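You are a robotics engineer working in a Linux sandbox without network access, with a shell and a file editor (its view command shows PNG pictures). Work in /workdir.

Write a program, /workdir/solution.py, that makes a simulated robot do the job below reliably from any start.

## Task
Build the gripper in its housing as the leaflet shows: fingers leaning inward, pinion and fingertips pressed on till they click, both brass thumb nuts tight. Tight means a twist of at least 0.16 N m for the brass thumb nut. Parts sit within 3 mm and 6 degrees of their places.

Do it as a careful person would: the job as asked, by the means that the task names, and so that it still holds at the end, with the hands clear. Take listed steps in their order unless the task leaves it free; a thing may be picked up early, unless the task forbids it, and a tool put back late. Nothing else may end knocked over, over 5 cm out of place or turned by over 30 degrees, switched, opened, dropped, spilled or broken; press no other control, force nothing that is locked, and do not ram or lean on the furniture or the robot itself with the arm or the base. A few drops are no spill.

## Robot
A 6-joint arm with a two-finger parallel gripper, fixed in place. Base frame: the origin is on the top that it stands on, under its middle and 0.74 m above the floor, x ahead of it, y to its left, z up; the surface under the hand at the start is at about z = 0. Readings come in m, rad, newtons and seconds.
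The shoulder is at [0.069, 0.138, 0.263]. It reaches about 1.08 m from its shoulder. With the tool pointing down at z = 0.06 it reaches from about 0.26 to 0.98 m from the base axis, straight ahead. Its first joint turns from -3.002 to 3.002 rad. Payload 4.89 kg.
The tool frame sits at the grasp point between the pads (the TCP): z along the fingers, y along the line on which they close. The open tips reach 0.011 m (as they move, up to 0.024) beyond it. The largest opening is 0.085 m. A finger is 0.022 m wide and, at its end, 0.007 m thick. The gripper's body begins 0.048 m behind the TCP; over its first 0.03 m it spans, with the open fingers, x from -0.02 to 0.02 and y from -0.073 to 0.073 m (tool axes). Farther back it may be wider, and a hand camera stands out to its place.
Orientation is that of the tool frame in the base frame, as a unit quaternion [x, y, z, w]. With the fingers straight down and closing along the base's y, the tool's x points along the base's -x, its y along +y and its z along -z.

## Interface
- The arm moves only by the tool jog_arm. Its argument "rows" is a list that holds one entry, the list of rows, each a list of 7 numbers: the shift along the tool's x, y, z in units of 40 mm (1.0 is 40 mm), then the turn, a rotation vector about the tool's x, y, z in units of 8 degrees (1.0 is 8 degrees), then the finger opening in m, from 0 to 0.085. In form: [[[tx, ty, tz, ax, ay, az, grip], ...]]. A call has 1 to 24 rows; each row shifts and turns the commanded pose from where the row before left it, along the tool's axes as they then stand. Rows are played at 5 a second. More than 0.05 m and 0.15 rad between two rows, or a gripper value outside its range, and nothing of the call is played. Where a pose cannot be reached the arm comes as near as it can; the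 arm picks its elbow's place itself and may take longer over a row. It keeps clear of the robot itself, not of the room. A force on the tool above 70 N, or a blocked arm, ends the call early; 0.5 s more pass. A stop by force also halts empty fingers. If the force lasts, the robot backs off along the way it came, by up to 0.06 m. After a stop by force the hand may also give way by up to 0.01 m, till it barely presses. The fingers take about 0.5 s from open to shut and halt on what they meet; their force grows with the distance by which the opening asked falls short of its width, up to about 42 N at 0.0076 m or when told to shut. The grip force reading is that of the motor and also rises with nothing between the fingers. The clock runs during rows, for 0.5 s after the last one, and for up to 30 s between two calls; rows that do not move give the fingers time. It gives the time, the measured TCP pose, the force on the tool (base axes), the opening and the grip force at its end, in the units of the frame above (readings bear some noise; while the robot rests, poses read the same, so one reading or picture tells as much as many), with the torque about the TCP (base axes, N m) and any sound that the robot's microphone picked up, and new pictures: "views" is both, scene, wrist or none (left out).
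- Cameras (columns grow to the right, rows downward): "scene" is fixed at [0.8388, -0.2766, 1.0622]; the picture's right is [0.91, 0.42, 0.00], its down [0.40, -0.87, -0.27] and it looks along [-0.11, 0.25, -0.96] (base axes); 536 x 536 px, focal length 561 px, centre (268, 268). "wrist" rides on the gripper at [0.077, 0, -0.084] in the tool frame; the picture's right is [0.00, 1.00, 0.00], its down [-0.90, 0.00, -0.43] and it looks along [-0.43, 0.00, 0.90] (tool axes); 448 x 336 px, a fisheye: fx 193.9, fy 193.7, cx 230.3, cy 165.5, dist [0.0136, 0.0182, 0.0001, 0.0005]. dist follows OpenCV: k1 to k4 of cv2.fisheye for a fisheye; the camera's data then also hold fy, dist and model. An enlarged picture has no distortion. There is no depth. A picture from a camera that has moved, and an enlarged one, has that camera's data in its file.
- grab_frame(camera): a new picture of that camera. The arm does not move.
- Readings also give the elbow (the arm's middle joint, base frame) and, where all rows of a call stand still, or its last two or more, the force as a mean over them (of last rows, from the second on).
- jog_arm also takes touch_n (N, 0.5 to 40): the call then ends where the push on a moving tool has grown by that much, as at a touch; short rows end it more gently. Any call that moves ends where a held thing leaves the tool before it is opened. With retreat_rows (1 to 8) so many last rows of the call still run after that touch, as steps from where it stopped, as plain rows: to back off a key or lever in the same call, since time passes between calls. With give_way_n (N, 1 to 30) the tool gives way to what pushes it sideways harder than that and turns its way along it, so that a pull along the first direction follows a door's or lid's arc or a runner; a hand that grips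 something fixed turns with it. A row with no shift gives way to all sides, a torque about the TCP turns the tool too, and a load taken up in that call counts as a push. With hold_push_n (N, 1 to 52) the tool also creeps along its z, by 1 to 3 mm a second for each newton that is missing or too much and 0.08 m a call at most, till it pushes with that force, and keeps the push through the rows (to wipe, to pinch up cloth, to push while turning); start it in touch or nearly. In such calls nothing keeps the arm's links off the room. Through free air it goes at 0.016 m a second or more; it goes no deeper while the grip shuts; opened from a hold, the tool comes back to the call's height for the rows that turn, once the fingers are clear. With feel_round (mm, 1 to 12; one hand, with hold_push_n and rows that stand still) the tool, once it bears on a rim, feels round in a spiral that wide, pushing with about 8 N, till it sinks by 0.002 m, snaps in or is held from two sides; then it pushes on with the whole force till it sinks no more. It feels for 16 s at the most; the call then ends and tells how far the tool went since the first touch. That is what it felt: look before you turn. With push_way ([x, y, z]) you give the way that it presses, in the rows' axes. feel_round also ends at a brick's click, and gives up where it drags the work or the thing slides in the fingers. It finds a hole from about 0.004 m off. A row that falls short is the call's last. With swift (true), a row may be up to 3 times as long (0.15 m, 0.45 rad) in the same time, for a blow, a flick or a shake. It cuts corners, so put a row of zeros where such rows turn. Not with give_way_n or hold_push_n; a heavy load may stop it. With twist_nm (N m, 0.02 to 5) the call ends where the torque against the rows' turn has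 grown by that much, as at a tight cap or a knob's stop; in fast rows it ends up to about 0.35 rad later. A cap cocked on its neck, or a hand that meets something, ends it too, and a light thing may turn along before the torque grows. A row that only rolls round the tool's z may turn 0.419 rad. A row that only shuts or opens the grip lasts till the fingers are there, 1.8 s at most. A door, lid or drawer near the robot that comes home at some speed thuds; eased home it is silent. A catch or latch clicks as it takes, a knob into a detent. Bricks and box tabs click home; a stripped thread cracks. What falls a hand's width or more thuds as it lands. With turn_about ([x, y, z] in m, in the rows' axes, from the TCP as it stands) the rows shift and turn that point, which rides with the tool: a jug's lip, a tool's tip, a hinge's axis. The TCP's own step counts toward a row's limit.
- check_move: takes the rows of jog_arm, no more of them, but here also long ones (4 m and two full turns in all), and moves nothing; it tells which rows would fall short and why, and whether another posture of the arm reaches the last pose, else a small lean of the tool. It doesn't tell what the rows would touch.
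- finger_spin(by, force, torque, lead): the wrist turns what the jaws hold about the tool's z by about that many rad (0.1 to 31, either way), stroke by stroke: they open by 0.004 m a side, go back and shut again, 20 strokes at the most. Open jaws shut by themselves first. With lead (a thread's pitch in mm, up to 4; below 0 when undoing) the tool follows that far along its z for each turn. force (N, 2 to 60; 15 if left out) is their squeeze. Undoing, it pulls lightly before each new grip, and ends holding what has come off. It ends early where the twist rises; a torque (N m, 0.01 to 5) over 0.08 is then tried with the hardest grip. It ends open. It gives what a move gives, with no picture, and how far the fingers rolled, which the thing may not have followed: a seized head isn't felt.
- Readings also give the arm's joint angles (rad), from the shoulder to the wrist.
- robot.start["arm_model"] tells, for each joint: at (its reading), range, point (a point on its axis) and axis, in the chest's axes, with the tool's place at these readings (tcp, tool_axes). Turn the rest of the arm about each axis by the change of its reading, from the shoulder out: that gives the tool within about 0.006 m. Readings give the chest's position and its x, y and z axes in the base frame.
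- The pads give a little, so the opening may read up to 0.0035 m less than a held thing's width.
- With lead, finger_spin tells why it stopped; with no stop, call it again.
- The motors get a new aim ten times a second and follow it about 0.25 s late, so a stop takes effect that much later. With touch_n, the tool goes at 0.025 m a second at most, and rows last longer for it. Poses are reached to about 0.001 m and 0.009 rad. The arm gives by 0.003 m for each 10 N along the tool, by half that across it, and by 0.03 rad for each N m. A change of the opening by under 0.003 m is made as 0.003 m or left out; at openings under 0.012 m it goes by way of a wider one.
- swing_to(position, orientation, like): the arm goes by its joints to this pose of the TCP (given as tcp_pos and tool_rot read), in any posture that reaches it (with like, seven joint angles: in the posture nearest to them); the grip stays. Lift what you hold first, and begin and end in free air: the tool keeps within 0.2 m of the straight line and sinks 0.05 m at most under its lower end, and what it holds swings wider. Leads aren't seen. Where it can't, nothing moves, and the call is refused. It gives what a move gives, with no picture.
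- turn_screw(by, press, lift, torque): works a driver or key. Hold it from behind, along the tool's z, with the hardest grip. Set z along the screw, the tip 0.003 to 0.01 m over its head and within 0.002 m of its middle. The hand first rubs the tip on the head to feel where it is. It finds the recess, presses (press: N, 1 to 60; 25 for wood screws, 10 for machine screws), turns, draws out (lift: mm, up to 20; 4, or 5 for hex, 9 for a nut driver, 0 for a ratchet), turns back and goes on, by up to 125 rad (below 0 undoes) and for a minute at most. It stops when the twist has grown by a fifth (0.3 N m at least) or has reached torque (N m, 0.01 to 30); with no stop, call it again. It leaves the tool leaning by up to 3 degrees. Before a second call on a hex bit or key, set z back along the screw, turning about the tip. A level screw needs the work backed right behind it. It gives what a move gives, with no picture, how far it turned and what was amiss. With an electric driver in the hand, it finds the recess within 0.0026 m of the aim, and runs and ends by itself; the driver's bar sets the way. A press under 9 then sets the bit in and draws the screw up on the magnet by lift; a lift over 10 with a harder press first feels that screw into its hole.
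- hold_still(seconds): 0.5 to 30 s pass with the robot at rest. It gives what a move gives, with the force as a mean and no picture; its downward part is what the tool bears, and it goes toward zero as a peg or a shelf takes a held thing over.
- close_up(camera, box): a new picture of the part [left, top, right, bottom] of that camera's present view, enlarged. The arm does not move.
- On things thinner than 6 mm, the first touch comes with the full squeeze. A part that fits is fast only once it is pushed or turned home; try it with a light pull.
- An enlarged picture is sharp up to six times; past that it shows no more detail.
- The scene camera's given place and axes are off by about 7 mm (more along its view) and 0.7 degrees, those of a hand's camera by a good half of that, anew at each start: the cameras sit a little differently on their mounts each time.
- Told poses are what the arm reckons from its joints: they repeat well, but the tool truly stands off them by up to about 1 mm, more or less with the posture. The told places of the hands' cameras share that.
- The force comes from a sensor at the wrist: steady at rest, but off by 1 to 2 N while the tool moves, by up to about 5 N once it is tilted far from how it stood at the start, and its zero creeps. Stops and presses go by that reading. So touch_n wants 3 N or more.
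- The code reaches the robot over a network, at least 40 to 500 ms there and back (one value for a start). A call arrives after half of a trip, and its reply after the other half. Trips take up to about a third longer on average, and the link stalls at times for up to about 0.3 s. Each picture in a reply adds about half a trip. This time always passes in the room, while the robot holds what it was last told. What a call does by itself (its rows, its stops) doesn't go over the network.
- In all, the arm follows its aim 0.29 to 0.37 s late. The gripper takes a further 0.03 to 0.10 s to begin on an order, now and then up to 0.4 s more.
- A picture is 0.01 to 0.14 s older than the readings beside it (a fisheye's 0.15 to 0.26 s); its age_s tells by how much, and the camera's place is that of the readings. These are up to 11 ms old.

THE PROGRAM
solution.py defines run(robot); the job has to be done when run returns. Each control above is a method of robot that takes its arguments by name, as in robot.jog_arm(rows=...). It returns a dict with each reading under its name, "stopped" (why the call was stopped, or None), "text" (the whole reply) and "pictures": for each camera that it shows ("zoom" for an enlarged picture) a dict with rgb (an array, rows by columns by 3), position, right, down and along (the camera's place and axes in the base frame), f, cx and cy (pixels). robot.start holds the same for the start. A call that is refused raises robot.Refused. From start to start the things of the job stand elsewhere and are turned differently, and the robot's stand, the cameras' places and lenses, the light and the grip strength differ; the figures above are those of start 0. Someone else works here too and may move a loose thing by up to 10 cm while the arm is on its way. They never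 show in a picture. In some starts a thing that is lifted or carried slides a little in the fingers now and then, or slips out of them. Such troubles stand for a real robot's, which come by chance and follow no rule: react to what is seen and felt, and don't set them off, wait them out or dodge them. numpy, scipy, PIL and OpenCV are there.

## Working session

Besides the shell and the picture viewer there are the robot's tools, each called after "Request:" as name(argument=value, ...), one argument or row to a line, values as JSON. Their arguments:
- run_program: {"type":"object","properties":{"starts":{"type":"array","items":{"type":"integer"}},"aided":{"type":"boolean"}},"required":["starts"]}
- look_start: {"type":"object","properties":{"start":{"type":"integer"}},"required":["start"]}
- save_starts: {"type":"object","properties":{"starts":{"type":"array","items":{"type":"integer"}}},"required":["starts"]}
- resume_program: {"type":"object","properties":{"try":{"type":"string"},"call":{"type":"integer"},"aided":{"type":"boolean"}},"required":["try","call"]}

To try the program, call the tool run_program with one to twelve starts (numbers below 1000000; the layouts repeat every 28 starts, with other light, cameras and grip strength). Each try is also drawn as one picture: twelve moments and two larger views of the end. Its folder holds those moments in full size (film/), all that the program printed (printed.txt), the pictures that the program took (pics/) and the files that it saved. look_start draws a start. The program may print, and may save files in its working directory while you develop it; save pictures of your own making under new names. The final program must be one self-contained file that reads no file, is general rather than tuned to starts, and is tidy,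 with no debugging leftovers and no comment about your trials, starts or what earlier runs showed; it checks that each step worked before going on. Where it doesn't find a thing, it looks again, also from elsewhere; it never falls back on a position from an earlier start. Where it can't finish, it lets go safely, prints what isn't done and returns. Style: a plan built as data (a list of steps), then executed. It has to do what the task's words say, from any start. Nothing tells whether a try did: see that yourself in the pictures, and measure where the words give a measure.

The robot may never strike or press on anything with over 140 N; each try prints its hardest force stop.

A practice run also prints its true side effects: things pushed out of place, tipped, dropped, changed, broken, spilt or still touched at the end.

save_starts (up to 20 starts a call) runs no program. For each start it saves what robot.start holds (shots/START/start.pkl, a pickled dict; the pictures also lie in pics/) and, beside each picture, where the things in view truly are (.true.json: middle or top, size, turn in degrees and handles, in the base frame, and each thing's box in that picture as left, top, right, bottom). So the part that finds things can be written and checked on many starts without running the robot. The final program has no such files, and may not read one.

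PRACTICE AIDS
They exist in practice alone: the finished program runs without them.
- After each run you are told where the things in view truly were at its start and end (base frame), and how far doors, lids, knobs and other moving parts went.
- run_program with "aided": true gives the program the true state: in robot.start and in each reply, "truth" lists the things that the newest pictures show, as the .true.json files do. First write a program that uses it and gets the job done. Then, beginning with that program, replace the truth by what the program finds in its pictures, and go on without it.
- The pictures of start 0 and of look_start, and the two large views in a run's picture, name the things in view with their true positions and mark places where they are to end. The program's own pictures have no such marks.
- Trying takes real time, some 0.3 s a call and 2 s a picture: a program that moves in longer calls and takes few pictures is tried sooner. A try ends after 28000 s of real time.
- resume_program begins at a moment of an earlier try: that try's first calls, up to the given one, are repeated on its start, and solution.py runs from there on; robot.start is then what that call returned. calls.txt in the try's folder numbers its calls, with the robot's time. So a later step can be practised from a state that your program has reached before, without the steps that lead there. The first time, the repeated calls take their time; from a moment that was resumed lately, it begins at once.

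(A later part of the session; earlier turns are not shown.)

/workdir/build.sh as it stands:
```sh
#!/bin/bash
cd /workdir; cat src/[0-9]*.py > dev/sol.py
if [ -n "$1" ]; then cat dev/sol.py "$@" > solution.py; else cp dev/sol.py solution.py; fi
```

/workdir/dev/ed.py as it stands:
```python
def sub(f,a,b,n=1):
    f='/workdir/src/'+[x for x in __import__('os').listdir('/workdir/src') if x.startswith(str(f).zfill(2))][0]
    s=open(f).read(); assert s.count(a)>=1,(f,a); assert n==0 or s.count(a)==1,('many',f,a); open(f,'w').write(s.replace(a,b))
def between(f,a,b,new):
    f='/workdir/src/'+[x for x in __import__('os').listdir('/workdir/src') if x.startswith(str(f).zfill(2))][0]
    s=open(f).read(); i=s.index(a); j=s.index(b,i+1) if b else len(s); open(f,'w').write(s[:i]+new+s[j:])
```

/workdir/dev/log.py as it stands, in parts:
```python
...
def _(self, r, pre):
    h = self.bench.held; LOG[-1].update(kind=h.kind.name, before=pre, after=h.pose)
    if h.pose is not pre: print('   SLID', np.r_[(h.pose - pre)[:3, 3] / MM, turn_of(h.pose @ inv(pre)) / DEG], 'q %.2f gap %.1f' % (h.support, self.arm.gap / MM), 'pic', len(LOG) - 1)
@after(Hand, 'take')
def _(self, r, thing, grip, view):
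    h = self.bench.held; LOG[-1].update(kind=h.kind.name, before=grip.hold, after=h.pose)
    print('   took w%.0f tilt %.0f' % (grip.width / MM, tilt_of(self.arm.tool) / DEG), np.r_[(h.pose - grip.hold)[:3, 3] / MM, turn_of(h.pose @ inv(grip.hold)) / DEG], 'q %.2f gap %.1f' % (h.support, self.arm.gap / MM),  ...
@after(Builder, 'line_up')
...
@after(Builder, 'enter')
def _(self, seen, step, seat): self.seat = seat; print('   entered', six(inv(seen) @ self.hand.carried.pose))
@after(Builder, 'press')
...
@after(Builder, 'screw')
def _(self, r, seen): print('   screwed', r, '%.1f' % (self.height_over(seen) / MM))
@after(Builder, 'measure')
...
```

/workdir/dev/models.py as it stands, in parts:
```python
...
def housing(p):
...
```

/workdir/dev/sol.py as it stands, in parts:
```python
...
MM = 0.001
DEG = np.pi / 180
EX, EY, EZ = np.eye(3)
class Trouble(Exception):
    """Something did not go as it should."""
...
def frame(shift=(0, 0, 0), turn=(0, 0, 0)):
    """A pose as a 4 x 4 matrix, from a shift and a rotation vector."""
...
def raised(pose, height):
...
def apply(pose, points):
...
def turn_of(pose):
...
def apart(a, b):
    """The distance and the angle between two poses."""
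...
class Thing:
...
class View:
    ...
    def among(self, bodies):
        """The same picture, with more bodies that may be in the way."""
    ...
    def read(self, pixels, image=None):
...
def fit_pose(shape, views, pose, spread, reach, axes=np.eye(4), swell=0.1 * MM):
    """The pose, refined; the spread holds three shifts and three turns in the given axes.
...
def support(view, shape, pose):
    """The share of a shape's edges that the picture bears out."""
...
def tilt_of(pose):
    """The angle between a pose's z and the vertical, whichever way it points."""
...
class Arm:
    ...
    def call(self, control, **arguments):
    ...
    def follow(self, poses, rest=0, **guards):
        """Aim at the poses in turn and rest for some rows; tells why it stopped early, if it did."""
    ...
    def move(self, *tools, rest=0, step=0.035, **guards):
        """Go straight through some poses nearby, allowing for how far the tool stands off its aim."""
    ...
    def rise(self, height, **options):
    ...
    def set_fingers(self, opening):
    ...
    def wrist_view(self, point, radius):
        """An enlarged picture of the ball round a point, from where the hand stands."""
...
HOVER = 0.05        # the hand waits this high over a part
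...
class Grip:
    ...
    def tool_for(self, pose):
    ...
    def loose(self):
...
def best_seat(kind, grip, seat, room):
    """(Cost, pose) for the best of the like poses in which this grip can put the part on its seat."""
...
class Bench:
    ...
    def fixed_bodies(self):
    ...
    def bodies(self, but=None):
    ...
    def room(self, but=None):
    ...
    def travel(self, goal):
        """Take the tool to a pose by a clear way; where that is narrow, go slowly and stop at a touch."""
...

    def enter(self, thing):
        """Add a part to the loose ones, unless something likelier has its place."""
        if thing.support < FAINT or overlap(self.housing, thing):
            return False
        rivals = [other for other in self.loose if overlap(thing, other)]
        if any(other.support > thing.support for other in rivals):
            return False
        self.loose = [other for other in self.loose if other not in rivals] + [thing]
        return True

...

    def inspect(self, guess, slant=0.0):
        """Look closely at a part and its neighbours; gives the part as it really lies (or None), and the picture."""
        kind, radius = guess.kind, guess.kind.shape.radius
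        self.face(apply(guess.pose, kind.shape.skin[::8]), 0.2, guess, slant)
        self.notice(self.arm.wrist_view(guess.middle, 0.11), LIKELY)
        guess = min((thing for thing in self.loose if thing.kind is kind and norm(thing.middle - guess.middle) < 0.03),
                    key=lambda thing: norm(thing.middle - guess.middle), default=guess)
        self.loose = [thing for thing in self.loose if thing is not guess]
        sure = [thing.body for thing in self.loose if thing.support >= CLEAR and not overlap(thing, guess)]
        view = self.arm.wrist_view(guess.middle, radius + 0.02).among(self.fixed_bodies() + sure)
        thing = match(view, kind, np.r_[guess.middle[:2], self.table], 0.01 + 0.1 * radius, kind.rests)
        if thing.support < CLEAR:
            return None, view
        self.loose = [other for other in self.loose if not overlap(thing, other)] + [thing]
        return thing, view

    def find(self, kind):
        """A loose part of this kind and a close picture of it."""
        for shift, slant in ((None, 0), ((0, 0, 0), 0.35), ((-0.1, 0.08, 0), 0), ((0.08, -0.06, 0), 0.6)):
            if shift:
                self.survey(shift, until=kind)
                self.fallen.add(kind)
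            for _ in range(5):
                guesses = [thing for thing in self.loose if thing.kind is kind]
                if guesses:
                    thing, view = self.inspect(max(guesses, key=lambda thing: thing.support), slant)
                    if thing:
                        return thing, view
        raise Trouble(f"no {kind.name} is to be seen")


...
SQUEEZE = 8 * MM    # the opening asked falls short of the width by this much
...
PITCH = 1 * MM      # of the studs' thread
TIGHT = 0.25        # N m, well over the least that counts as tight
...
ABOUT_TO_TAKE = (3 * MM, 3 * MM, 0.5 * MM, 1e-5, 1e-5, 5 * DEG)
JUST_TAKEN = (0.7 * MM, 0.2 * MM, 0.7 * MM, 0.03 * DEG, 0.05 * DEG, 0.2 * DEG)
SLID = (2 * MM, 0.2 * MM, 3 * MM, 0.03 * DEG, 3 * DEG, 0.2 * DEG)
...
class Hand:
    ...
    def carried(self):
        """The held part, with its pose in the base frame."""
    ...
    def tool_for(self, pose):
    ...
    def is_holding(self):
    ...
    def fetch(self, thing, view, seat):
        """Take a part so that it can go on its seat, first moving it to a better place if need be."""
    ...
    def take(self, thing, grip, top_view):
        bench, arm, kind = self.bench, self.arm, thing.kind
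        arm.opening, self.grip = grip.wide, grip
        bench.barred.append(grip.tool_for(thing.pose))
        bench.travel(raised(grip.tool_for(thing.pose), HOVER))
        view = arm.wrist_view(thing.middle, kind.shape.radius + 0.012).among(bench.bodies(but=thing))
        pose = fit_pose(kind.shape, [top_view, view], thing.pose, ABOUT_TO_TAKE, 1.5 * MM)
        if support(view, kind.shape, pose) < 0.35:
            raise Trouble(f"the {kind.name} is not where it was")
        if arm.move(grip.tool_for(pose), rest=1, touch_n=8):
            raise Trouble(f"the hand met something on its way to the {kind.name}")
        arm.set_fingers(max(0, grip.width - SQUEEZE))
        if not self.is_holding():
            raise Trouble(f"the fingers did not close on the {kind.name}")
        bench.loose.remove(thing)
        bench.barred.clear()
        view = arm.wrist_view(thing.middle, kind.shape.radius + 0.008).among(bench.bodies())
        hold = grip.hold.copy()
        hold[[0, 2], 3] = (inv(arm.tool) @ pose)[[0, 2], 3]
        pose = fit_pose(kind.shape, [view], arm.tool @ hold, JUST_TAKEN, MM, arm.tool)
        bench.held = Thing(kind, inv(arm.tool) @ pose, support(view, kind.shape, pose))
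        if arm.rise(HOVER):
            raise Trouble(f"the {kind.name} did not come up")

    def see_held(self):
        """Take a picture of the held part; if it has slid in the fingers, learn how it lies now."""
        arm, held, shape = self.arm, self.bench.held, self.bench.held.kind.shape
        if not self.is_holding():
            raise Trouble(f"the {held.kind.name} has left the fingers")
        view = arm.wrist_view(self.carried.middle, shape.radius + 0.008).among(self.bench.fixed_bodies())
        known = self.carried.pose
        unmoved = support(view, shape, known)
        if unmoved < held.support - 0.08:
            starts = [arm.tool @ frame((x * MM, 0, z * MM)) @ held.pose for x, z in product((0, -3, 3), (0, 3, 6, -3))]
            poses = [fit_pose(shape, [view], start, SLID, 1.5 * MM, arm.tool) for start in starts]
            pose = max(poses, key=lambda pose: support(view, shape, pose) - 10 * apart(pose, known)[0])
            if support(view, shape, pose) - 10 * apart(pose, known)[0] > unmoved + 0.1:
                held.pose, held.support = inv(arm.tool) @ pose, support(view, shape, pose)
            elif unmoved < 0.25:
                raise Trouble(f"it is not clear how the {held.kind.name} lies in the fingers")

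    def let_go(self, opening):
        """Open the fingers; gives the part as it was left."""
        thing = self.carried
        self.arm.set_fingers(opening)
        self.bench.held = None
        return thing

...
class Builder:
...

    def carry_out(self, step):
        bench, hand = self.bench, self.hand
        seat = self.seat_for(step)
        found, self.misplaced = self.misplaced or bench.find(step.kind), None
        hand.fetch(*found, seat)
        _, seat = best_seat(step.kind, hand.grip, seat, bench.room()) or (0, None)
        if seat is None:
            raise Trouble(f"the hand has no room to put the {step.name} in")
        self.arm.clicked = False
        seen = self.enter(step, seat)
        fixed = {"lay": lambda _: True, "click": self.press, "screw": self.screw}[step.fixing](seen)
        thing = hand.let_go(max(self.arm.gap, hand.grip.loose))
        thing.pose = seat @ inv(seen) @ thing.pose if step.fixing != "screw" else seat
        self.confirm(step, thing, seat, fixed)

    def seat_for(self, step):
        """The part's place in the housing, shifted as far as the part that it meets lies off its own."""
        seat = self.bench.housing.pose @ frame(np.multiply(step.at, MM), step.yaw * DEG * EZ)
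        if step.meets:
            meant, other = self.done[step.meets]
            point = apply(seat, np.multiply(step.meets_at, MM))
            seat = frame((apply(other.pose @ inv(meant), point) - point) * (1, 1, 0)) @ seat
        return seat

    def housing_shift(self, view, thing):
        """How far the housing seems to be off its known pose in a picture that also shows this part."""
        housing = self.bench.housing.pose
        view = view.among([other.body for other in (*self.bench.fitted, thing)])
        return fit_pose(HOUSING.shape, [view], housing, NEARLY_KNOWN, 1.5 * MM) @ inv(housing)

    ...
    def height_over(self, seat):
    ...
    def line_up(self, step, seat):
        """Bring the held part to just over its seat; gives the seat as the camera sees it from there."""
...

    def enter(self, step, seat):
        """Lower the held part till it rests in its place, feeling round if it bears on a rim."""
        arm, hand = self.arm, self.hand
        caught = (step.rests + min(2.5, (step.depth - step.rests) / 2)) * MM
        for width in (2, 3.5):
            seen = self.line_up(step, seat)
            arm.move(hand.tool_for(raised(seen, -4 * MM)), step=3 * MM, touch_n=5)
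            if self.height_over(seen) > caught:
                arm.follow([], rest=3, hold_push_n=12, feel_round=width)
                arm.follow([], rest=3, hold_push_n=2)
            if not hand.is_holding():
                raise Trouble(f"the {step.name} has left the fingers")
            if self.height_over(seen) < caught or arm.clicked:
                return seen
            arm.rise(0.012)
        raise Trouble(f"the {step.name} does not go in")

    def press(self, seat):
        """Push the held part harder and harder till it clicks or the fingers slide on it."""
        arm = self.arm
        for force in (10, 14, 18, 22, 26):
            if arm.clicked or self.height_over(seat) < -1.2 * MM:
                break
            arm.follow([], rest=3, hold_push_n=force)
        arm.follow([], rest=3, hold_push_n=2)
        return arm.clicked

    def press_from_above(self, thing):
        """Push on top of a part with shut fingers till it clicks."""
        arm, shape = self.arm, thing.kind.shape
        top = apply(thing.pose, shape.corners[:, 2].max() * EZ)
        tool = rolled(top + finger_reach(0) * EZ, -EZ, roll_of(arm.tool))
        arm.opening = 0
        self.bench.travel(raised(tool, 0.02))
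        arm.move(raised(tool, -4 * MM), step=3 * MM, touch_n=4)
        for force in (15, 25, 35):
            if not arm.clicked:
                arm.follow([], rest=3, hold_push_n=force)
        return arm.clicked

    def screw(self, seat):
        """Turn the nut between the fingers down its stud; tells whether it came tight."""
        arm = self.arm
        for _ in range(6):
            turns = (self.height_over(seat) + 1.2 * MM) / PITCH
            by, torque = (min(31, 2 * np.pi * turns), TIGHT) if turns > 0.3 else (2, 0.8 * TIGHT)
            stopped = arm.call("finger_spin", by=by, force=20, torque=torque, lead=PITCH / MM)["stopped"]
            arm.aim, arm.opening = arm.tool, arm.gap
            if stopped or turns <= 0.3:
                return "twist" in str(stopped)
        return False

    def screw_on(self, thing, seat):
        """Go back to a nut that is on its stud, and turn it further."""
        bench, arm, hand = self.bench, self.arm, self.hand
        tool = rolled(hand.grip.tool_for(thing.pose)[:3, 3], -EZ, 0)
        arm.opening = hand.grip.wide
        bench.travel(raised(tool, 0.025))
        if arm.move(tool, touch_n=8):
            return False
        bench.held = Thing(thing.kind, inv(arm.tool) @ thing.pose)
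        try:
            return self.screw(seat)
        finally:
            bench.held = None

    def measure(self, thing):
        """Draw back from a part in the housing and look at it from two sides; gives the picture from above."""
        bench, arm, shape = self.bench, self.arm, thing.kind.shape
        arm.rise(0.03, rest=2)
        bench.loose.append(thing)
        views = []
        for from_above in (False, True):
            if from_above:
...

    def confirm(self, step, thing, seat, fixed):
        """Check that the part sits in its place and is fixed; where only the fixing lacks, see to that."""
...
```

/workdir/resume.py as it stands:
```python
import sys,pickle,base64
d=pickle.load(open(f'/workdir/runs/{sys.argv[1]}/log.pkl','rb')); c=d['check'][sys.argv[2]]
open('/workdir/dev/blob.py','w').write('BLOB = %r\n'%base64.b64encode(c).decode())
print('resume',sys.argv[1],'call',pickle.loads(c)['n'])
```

View /tmp/m.png

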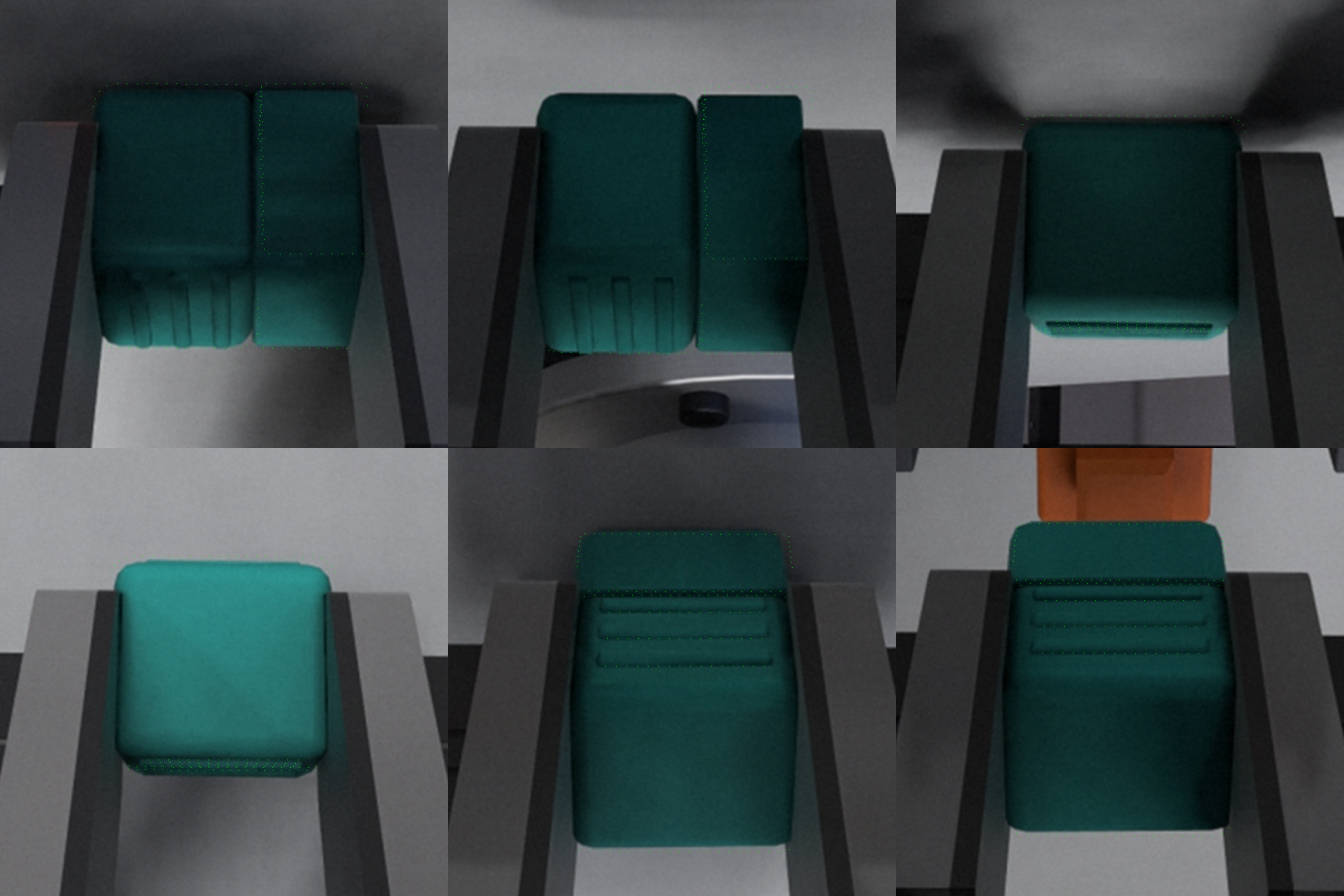

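```bash
cd /workdir/dev; python3 - <<'E'
from ed import *
between(80,'''        view = arm.wrist_view(thing.middle, kind.shape.radius + 0.008).among(bench.bodies())''','    def let_go(','''        hold = grip.hold.copy()
        hold[[0, 2], 3] = (inv(arm.tool) @ pose)[[0, 2], 3]
        bench.held = Thing(kind, hold)
        if arm.rise(HOVER, rest=1):
            raise Trouble(f"the {kind.name} did not come up")
        self.see_held()

    def see_held(self):
        """Learn from a picture how the part lies in the fingers, also if it has slid."""
        arm, held, shape = self.arm, self.bench.held, self.bench.held.kind.shape
        if not self.is_holding():
            raise Trouble(f"the {held.kind.name} has left the fingers")
        view = arm.wrist_view(self.carried.middle, shape.radius + 0.01).among(self.bench.fixed_bodies())
        known = self.carried.pose
        options = [(0, known), (0, fit_pose(shape, [view], known, HELD, MM, arm.tool, MM))]
        for x, z in product((0, -3 * MM, 3 * MM), (0, -3 * MM, 3 * MM, 6 * MM)):
            pose = fit_pose(shape, [view], arm.tool @ frame((x, 0, z)) @ held.pose, SLID, 1.5 * MM, arm.tool, MM)
            options.append((0.12 + 15 * apart(pose, known)[0], pose))
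        _, pose = max(options, key=lambda option: support(view, shape, option[1]) - option[0])
        held.pose, held.support = inv(arm.tool) @ pose, support(view, shape, pose)
        if held.support < 0.3:
            raise Trouble(f"it is not clear how the {held.kind.name} lies in the fingers")

''')
sub(80,'JUST_TAKEN = (0.7 * MM, 0.2 * MM, 0.7 * MM,','HELD = (0.5 * MM, 0.2 * MM, 0.5 * MM,')
between(80,'    def carry_out(','    def housing_shift(','''    def carry_out(self, step):
        bench, hand = self.bench, self.hand
        place = bench.housing.pose @ frame(np.multiply(step.at, MM), step.yaw * DEG * EZ)
        found, self.misplaced = self.misplaced or bench.find(step.kind), None
        hand.fetch(*found, place)
        _, twin = best_seat(step.kind, hand.grip, place, bench.room()) or (0, None)
        if twin is None:
            raise Trouble(f"the hand has no room to put the {step.name} in")
        seat = self.leeway(step, place) @ twin
        self.arm.clicked = False
        seen = self.enter(step, seat)
        fixed = {"lay": lambda _: True, "click": self.press, "screw": self.screw}[step.fixing](seen)
        thing = hand.let_go(max(self.arm.gap, hand.grip.loose))
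        thing.pose = seat if step.fixing == "screw" else seat @ inv(seen) @ thing.pose
        self.confirm(step, thing, twin, fixed)

    def leeway(self, step, place):
        """The shift by which the part that this one has to meet lies off its own place."""
        if not step.meets:
            return np.eye(4)
        meant, other = self.done[step.meets]
        point = apply(place, np.multiply(step.meets_at, MM))
        return frame((apply(other.pose @ inv(meant), point) - point) * (1, 1, 0))

''')
between(80,'    def enter(','    def press_from_above(','''    def enter(self, step, seat):
        """Lower the held part till it rests in its place; push a tight fit on, and feel round on a rim."""
        arm, hand = self.arm, self.hand
        caught = (step.rests + min(2.5, (step.depth - step.rests) / 2)) * MM
        for width in (2, 3.5):
            seen = self.line_up(step, seat)
            arm.move(hand.tool_for(raised(seen, -4 * MM)), step=2 * MM, touch_n=4)
            pushes = [{}] * (step.fixing == "click") + [{"feel_round": width}]
            for push in pushes:
                if self.height_over(seen) > caught and not arm.clicked:
                    self.push(12, **push)
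            if not hand.is_holding():
                raise Trouble(f"the {step.name} has left the fingers")
            if self.height_over(seen) < caught or arm.clicked:
                return seen
            arm.rise(0.012)
        raise Trouble(f"the {step.name} does not go in")

    def push(self, *forces, **feeling):
        """Push along the tool with these forces in turn, till something clicks; then ease off."""
        arm = self.arm
        for force in forces:
            if not arm.clicked:
                arm.follow([], rest=3, hold_push_n=force, **feeling)
        arm.follow([], rest=3, hold_push_n=2)

    def press(self, seat):
        """Push the held part till it clicks, and take back what the push has shifted it sideways."""
        arm = self.arm
        if not arm.clicked:
            self.push(10, 14, 18, 22, 25)
        off = (self.hand.carried.pose - seat)[:3, 3] * (1, 1, 0)
        if arm.clicked and norm(off) > 0.8 * MM:
            arm.move(frame(-off) @ arm.tool, rest=2, touch_n=8)
        return arm.clicked

''')
between(80,'''        for force in (15, 25, 35):''','    def screw_on(','''        self.push(15, 25, 35)
        return arm.clicked

    def screw(self, seat):
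        """Turn the nut between the fingers down its stud; tells whether it came tight."""
        arm = self.arm
        level = arm.tool[2, 3]
        lowest = level - max(self.height_over(seat), 0) - 1.5 * MM
        while level > lowest + 0.1 * MM:
            by = min(31, 2 * np.pi * (level - lowest) / PITCH)
            reply = arm.call("finger_spin", by=by, force=20, torque=TIGHT, lead=PITCH / MM)
            arm.aim, arm.opening = arm.tool, arm.gap
            if reply["stopped"]:
                return "twist" in reply["stopped"]
            level -= max(reply["fingers rolled"], 1) / (2 * np.pi) * PITCH
            if abs(level - arm.tool[2, 3]) > 0.7 * MM:
                arm.rise(level - arm.tool[2, 3], rest=1)
        return False

''')
between(80,'    def screw_on(','    def measure(','''    def regrip(self, thing):
        """Bring the open fingers round a part in the housing again, as they held it before."""
        bench, arm, grip = self.bench, self.arm, self.hand.grip
        arm.opening = grip.loose
        bench.travel(raised(grip.tool_for(thing.pose), 0.025))
        if arm.move(grip.tool_for(thing.pose), rest=1, touch_n=8):
            raise Trouble(f"the hand met something on its way back to the {thing.kind.name}")

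    def screw_on(self, thing, place):
        """Go back to a nut that is on its stud, and turn it further."""
        self.regrip(thing)
        return self.screw(thing.pose[2, 3] - place[2, 3])

    def shift(self, thing, place):
        """Go back to a part that is in but off to one side, and slide it to its place."""
        arm, grip = self.arm, self.hand.grip
        self.regrip(thing)
        arm.set_fingers(grip.width - SQUEEZE)
        arm.move(grip.tool_for(raised(place, (thing.pose - place)[2, 3])), rest=2, touch_n=10)
        arm.set_fingers(grip.loose)
        thing.pose = arm.tool @ grip.hold

''')
sub(80,'''    def screw(self, seat):
        """Turn the nut between the fingers down its stud; tells whether it came tight."""''','''    def screw(self, height):
        """Turn the nut between the fingers down its stud, by about this height; tells whether it came tight."""''')
sub(80,'max(self.height_over(seat), 0) - 1.5','max(height, 0) - 1.5')
sub(80,'''        fixed = {"lay": lambda _: True, "click": self.press, "screw": self.screw}[step.fixing](seen)
''','''        if step.fixing == "screw":
            fixed = self.screw(self.height_over(seen))
        else:
            fixed = step.fixing == "lay" or self.press(seen)
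''')
between(80,'    def confirm(',None,'''    def confirm(self, step, thing, place, fixed):
        """Check that the part sits in its place and is fixed, and see to what lacks; else have it taken out."""
        bench = self.bench
        for remedies_left in (3, 2, 1, 0):
            view = self.measure(thing)
            if thing.support < 0.3 and not self.arm.clicked:
                bench.fallen.add(step.kind)
                raise Trouble(f"the {step.name} is not to be seen in the housing")
            off = inv(place) @ thing.pose
            aside, turned = norm(off[:2, 3]), tilt_of(off) if step.kind.fold > 2 else norm(turn_of(off))
            in_line = aside < (1.8 if remedies_left > 1 else 2.7) * MM and turned < 4 * DEG
            if fixed and (in_line and off[2, 3] < 2 * MM or self.arm.clicked and not remedies_left):
                bench.fitted.append(thing)
                self.done[step.name] = place, thing
                return
            bench.loose.append(thing)
            astray = aside > 5 * MM or turned > 8 * DEG or off[2, 3] > (step.rests + 2) * MM
            if not remedies_left or astray and not self.arm.clicked:
                break
            with suppress(Trouble):
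                if not in_line:
                    self.shift(thing, place)
                elif step.fixing == "screw":
                    fixed = self.screw_on(thing, place)
                elif step.fixing == "click":
                    fixed = self.press_from_above(thing)
            bench.loose.remove(thing)
        self.misplaced = thing, view
        raise Trouble(f"the {step.name} does not sit right")


''')
sub(70,'def inspect(self, guess, slant=0.0):','def inspect(self, guess, slant=0.3):')
sub(70,'((None, 0), ((0, 0, 0), 0.35),','((None, 0.3), ((0, 0, 0), 0.5),')
E
python3 - <<'E'
s=open('/workdir/dev/log.py').read()
s=s.replace("if h.pose is not pre: print(","if apart(h.pose,pre)[0]>0.8*MM or apart(h.pose,pre)[1]>DEG: print(")
s=s.replace("def _(self, seen, step, seat): self.seat = seat; print('   entered'","def _(self, seen, step, seat): self.seat = inv(self.leeway(step, self.bench.housing.pose @ frame(np.multiply(step.at, MM), step.yaw * DEG * EZ))) @ seat; print('   entered'")
s=s.replace("print('   screwed', r, '%.1f' % (self.height_over(seen) / MM))","print('   screwed', r, '%.1f' % (seen / MM))")
s=s.replace("LOG[-1].update(kind=h.kind.name, before=grip.hold, after=h.pose)\n","pass\n")
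open('/workdir/dev/log.py','w').write(s)
E
cd ..; python3 resume.py 027_start21 "first fingertip"; ./build.sh dev/blob.py dev/log.py; python3 -m pyflakes dev/sol.py 2>&1 | head
```

```text
resume 027_start21 call 318
python3.13: No module named pyflakes
```

```bash
cd /workdir; ./build.sh dev/log.py; cat > dev/lint.py <<'E'
import ast,builtins,sys,symtable
src=open('/workdir/dev/sol.py').read(); top=symtable.symtable(src,'s','exec')
defined={s.get_name() for s in top.get_symbols() if s.is_assigned() or s.is_imported() or s.is_namespace()}|set(dir(builtins))
def walk(t):
    for s in t.get_symbols():
        if s.is_global() and s.is_referenced() and s.get_name() not in defined: print('undefined',t.get_name(),s.get_name())
    for c in t.get_children(): walk(c)
walk(top)
import re,collections
tree=ast.parse(src); words=collections.Counter(re.findall(r'\w+',src))
for n in ast.walk(tree):
    if isinstance(n,(ast.FunctionDef,ast.ClassDef)) and words[n.name]<2 and not n.name.startswith('__') and n.name!='run': print('unused',n.name)
for n in defined-set(dir(builtins)):
    if words[n]<2 and n!='run': print('unused',n)
attrs={n.attr for n in ast.walk(tree) if isinstance(n,ast.Attribute) and isinstance(n.ctx,ast.Store)}
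loads={n.attr for n in ast.walk(tree) if isinstance(n,ast.Attribute) and isinstance(n.ctx,ast.Load)}
print('stored only',attrs-loads)
funcs={n.name for n in ast.walk(tree) if isinstance(n,ast.FunctionDef)}|{n.target.id for n in ast.walk(tree) if isinstance(n,ast.AnnAssign)}
own=('self','arm','bench','hand','room','view','grip','step','thing','kind','shape','builder','held')
print('unknown attr',{n.attr for n in ast.walk(tree) if isinstance(n,ast.Attribute) and (getattr(n.value,'id',None) in own or getattr(n.value,'attr',None) in own)}-attrs-funcs)
print('long',[i+1 for i,l in enumerate(src.split('\n')) if len(l)>120], 'lines',src.count('\n'))
E
python3 dev/lint.py
```

```text
stored only {'force'}
unknown attr set()
long [1228, 1254, 1690] lines 1758
```

Request:
run_program(
  starts=[30],
)

```text
start 30: the program ran to its end; ended at 283 s after 133 calls; force stops 0; side effects: gr pinion is still touched; picture: runs/028_start30/film.png
truly, at the start (base frame, m): servo middle [0.683, 0.438, 0.022], turned -96.0 degrees; toothed rack middle [0.501, 0.066, 0.016], turned -49.0 degrees; gripper finger middle [0.904, 0.399, 0.032], turned -81.0 degrees; toothed rack middle [0.57, 0.447, 0.016], turned 38.0 degrees; gripper finger middle [0.536, 0.538, 0.032], turned -123.0 degrees; cover plate middle [0.565, 0.203, 0.009], turned 94.0 degrees; pinion middle [0.857, 0.457, 0.005], turned 0.0 degrees; fingertip middle [0.652, 0.481, 0.008], turned 90.0 degrees; fingertip middle [0.722, 0.395, 0.008], turned 51.0 degrees; brass thumb nut middle [0.475, 0.163, 0.007], turned -147.0 degrees; brass thumb nut middle [0.441, 0.189, 0.007], turned -135.0 degrees; roller middle [0.348, 0.086, 0.008], turned -135.0 degrees; roller middle [0.332, 0.134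, 0.008], turned -135.0 degrees; roller middle [0.301, 0.103, 0.008], turned -135.0 degrees; roller middle [0.316, 0.054, 0.008], turned -135.0 degrees; lobed disc middle [0.375, -0.021, 0.01], turned -123.0 degrees
truly, at the end (base frame, m): servo middle [0.643, 0.318, 0.054], turned -135.0 degrees; toothed rack middle [0.501, 0.066, 0.016], turned -49.0 degrees; gripper finger middle [0.904, 0.399, 0.032], turned -81.0 degrees; toothed rack middle [0.57, 0.447, 0.016], turned 38.0 degrees; gripper finger middle [0.536, 0.538, 0.032], turned -123.0 degrees; cover plate middle [0.565, 0.203, 0.009], turned 94.0 degrees; pinion middle [0.857, 0.457, 0.054], turned 0.0 degrees; fingertip middle [0.652, 0.481, 0.008], turned 90.0 degrees; fingertip middle [0.722, 0.395, 0.008], turned 51.0 degrees; brass thumb nut middle [0.475, 0.163, 0.007], turned -147.0 degrees; leaflet middle [0.819, 0.102, 0.133], turned -133.0 degrees
   SLID [-0.83  0.02  2.66  0.   -1.39  0.01] q 0.49 gap 20.0 pic 31
CRASH room.clearance(pose, opening, self.held, -1) < 0.012 for pose in (arm.aim, *poses)]
  File "solution.py", line 938, in clearance
  File "scipy/spatial/_ckdtree.pyx", line 787, in scipy.spatial._ckdtree.cKDTree.query
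  File "scipy/spatial/_ckdtree.pyx", line 1619, in scipy.spatial._ckdtree.num_points
ValueError: x must consist of vectors of length 3 but has shape (1,)

 done 1
```

```bash
cd /workdir; cut -c1-220 runs/028_start30/full.txt | head -30; python3 dev/show.py 028_start30 24,25,26,29,30,31 3
```

```text
housing [ 650.4   324.86    1.02   -0.     -0.02 -135.52] mount [-0.36  0.31 -4.38 -0.24 -0.32  0.46]
loose: inion 0.61 (857 458); servo 0.87 (683 437); rack 0.71 (570 446); b nut 0.78 (475 161); b nut 0.79 (442 188); rack 0.80 (502 65); plate 0.75 (565 203); plate 0.34 (457 -141); inger 0.82 (904 399); ertip 0.62 (722 3
== servo call 46 t 107.1 cpu 31
   inspect servo q 0.49 -> 0.78 [683. 437.  23.] up 1.00 pic 23
   took w20 tilt 0 [ 0.23 -0.03 -0.46 -0.    0.01  0.09] q 0.71 gap 20.0 pic 25
   #62 jog_arm {'touch_n': 3} | stopped in row 6: the force on the tool changed by as much as was asked | {} z 46.0 F [0.1, 0.2, 0.6] gap 20.0
   inspect servo q 0.62 -> 0.58 [465. 349.  21.] up 0.00 pic 29
   SLID [-0.83  0.02  2.66  0.   -1.39  0.01] q 0.49 gap 20.0 pic 31
   took w20 tilt 45 [-0.55  0.02  2.93  0.   -1.39  0.01] q 0.49 gap 20.0 pic 31
   #79 jog_arm {'touch_n': 3} | stopped in row 6: the force on the tool changed by as much as was asked | {} z 39.8 F [0.2, 0.3, 0.8] gap 20.0
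   inspect servo q 0.31 -> 0.67 [457. 346.  21.] up -0.00 pic 35
   took w20 tilt 45 [-0.44 -0.01 -0.05  0.    0.    0.  ] q 0.82 gap 20.0 pic 37
   #97 jog_arm {'touch_n': 3} | stopped in row 7: the force on the tool changed by as much as was asked | {} z 40.9 F [-0.2, 0.7, 0.8] gap 20.0
   inspect servo q 0.68 -> 0.73 [459. 348.  23.] up 1.00 pic 41
   took w40 tilt 0 [-0.38 -0.22 -0.    0.    0.01 -0.03] q 0.76 gap 40.0 pic 43
   lined [-0.1  -0.11 17.82  0.08 -0.22  0.04] seen [-0.49 -0.19 -0.23] pic 47
   #116 jog_arm {'touch_n': 4} | stopped in row 11: the force on the tool changed by as much as was asked | {} z 80.5 F [-0.1, 0.1, 0.6] gap 40.0
   entered [-0.32 -0.27  0.03  0.06 -0.2   0.01]
   measured [-0.06 -0.42 -0.58  0.07 -0.2  -0.16] q 0.79 pic 51
The servo is in.
== pinion call 124 t 266.3 cpu 56
   inspect pinion q 0.75 -> 0.84 [857. 457.   6.] up 1.00 pic 53
   took w39 tilt 0 [ 0.58 -0.27 -0.29 -0.   -0.   -0.12] q 0.85 gap 39.2 pic 55
CRASH room.clearance(pose, opening, self.held, -1) < 0.012 for pose in (arm.aim, *poses)]
            ~~~~~~~~~~~~~~^^^^^^^^^^^^^^^^^^^^^^^^^^^^^^
  File "solution.py", line 938, in clearance
    links_free = np.minimum(self.tree.query(links, distance_upper_bound=0.1)[0], links[:, 2] - self.table)
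                            ~~~~~~~~~~~~~~~^^^^^^^^^^^^^^^^^^^^^^^^^^^^^^^^^
    d, i = super().query(x, k, eps, p, distance_upper_bound, workers)
```

View /tmp/m.png

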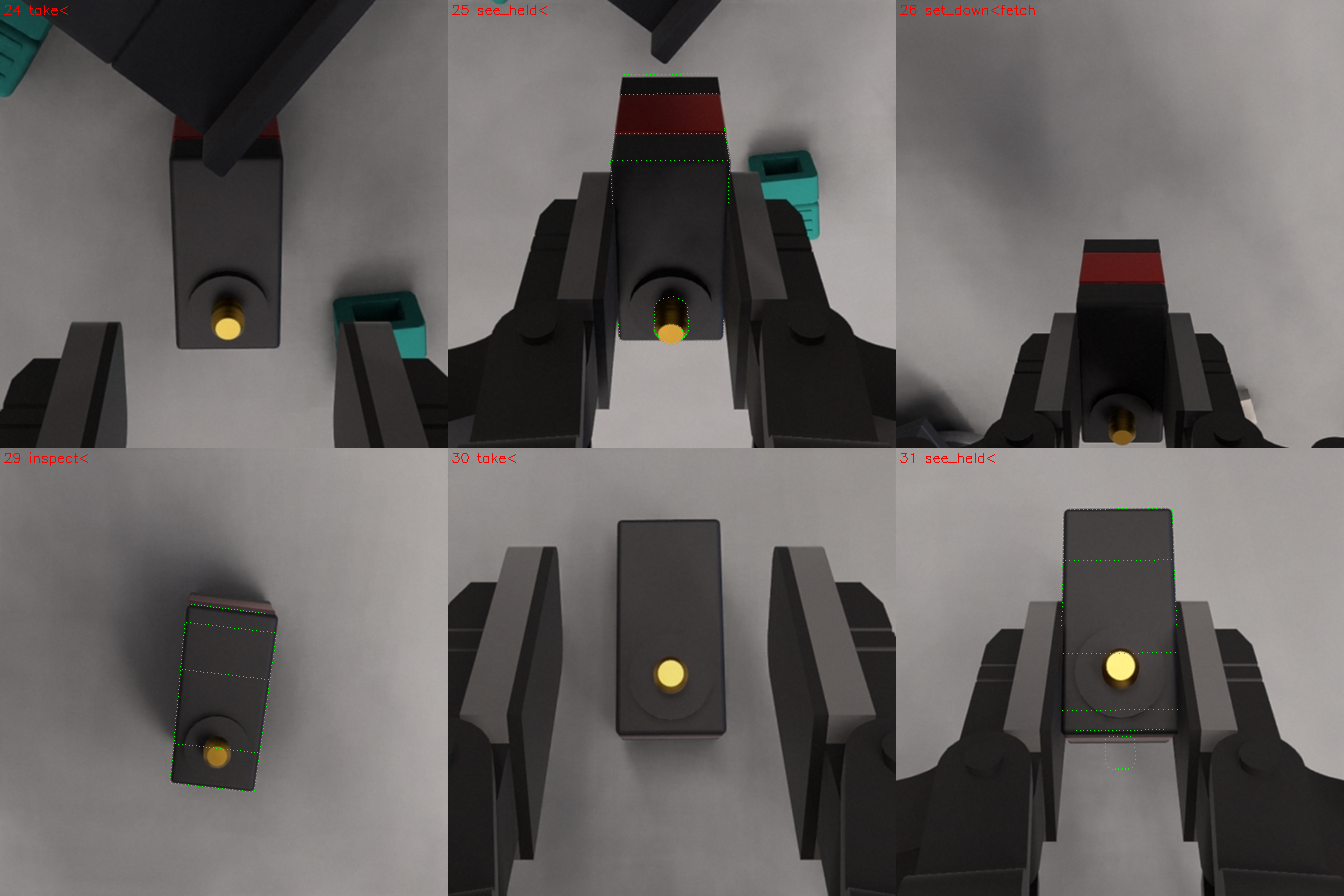

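```bash
cd /workdir && wc -l src/*.py && ls runs | tail -5
```

```text
   90 src/00_head.py
  214 src/10_shapes.py
   85 src/20_kinds.py
  311 src/30_vision.py
   90 src/40_body.py
   87 src/50_arm.py
  119 src/60_room.py
  162 src/65_grips.py
  190 src/70_bench.py
   32 src/75_plan.py
  353 src/80_work.py
   25 src/90_run.py
 1758 total
024_start21
026_start0
026_start21
027_start21
028_start30
```

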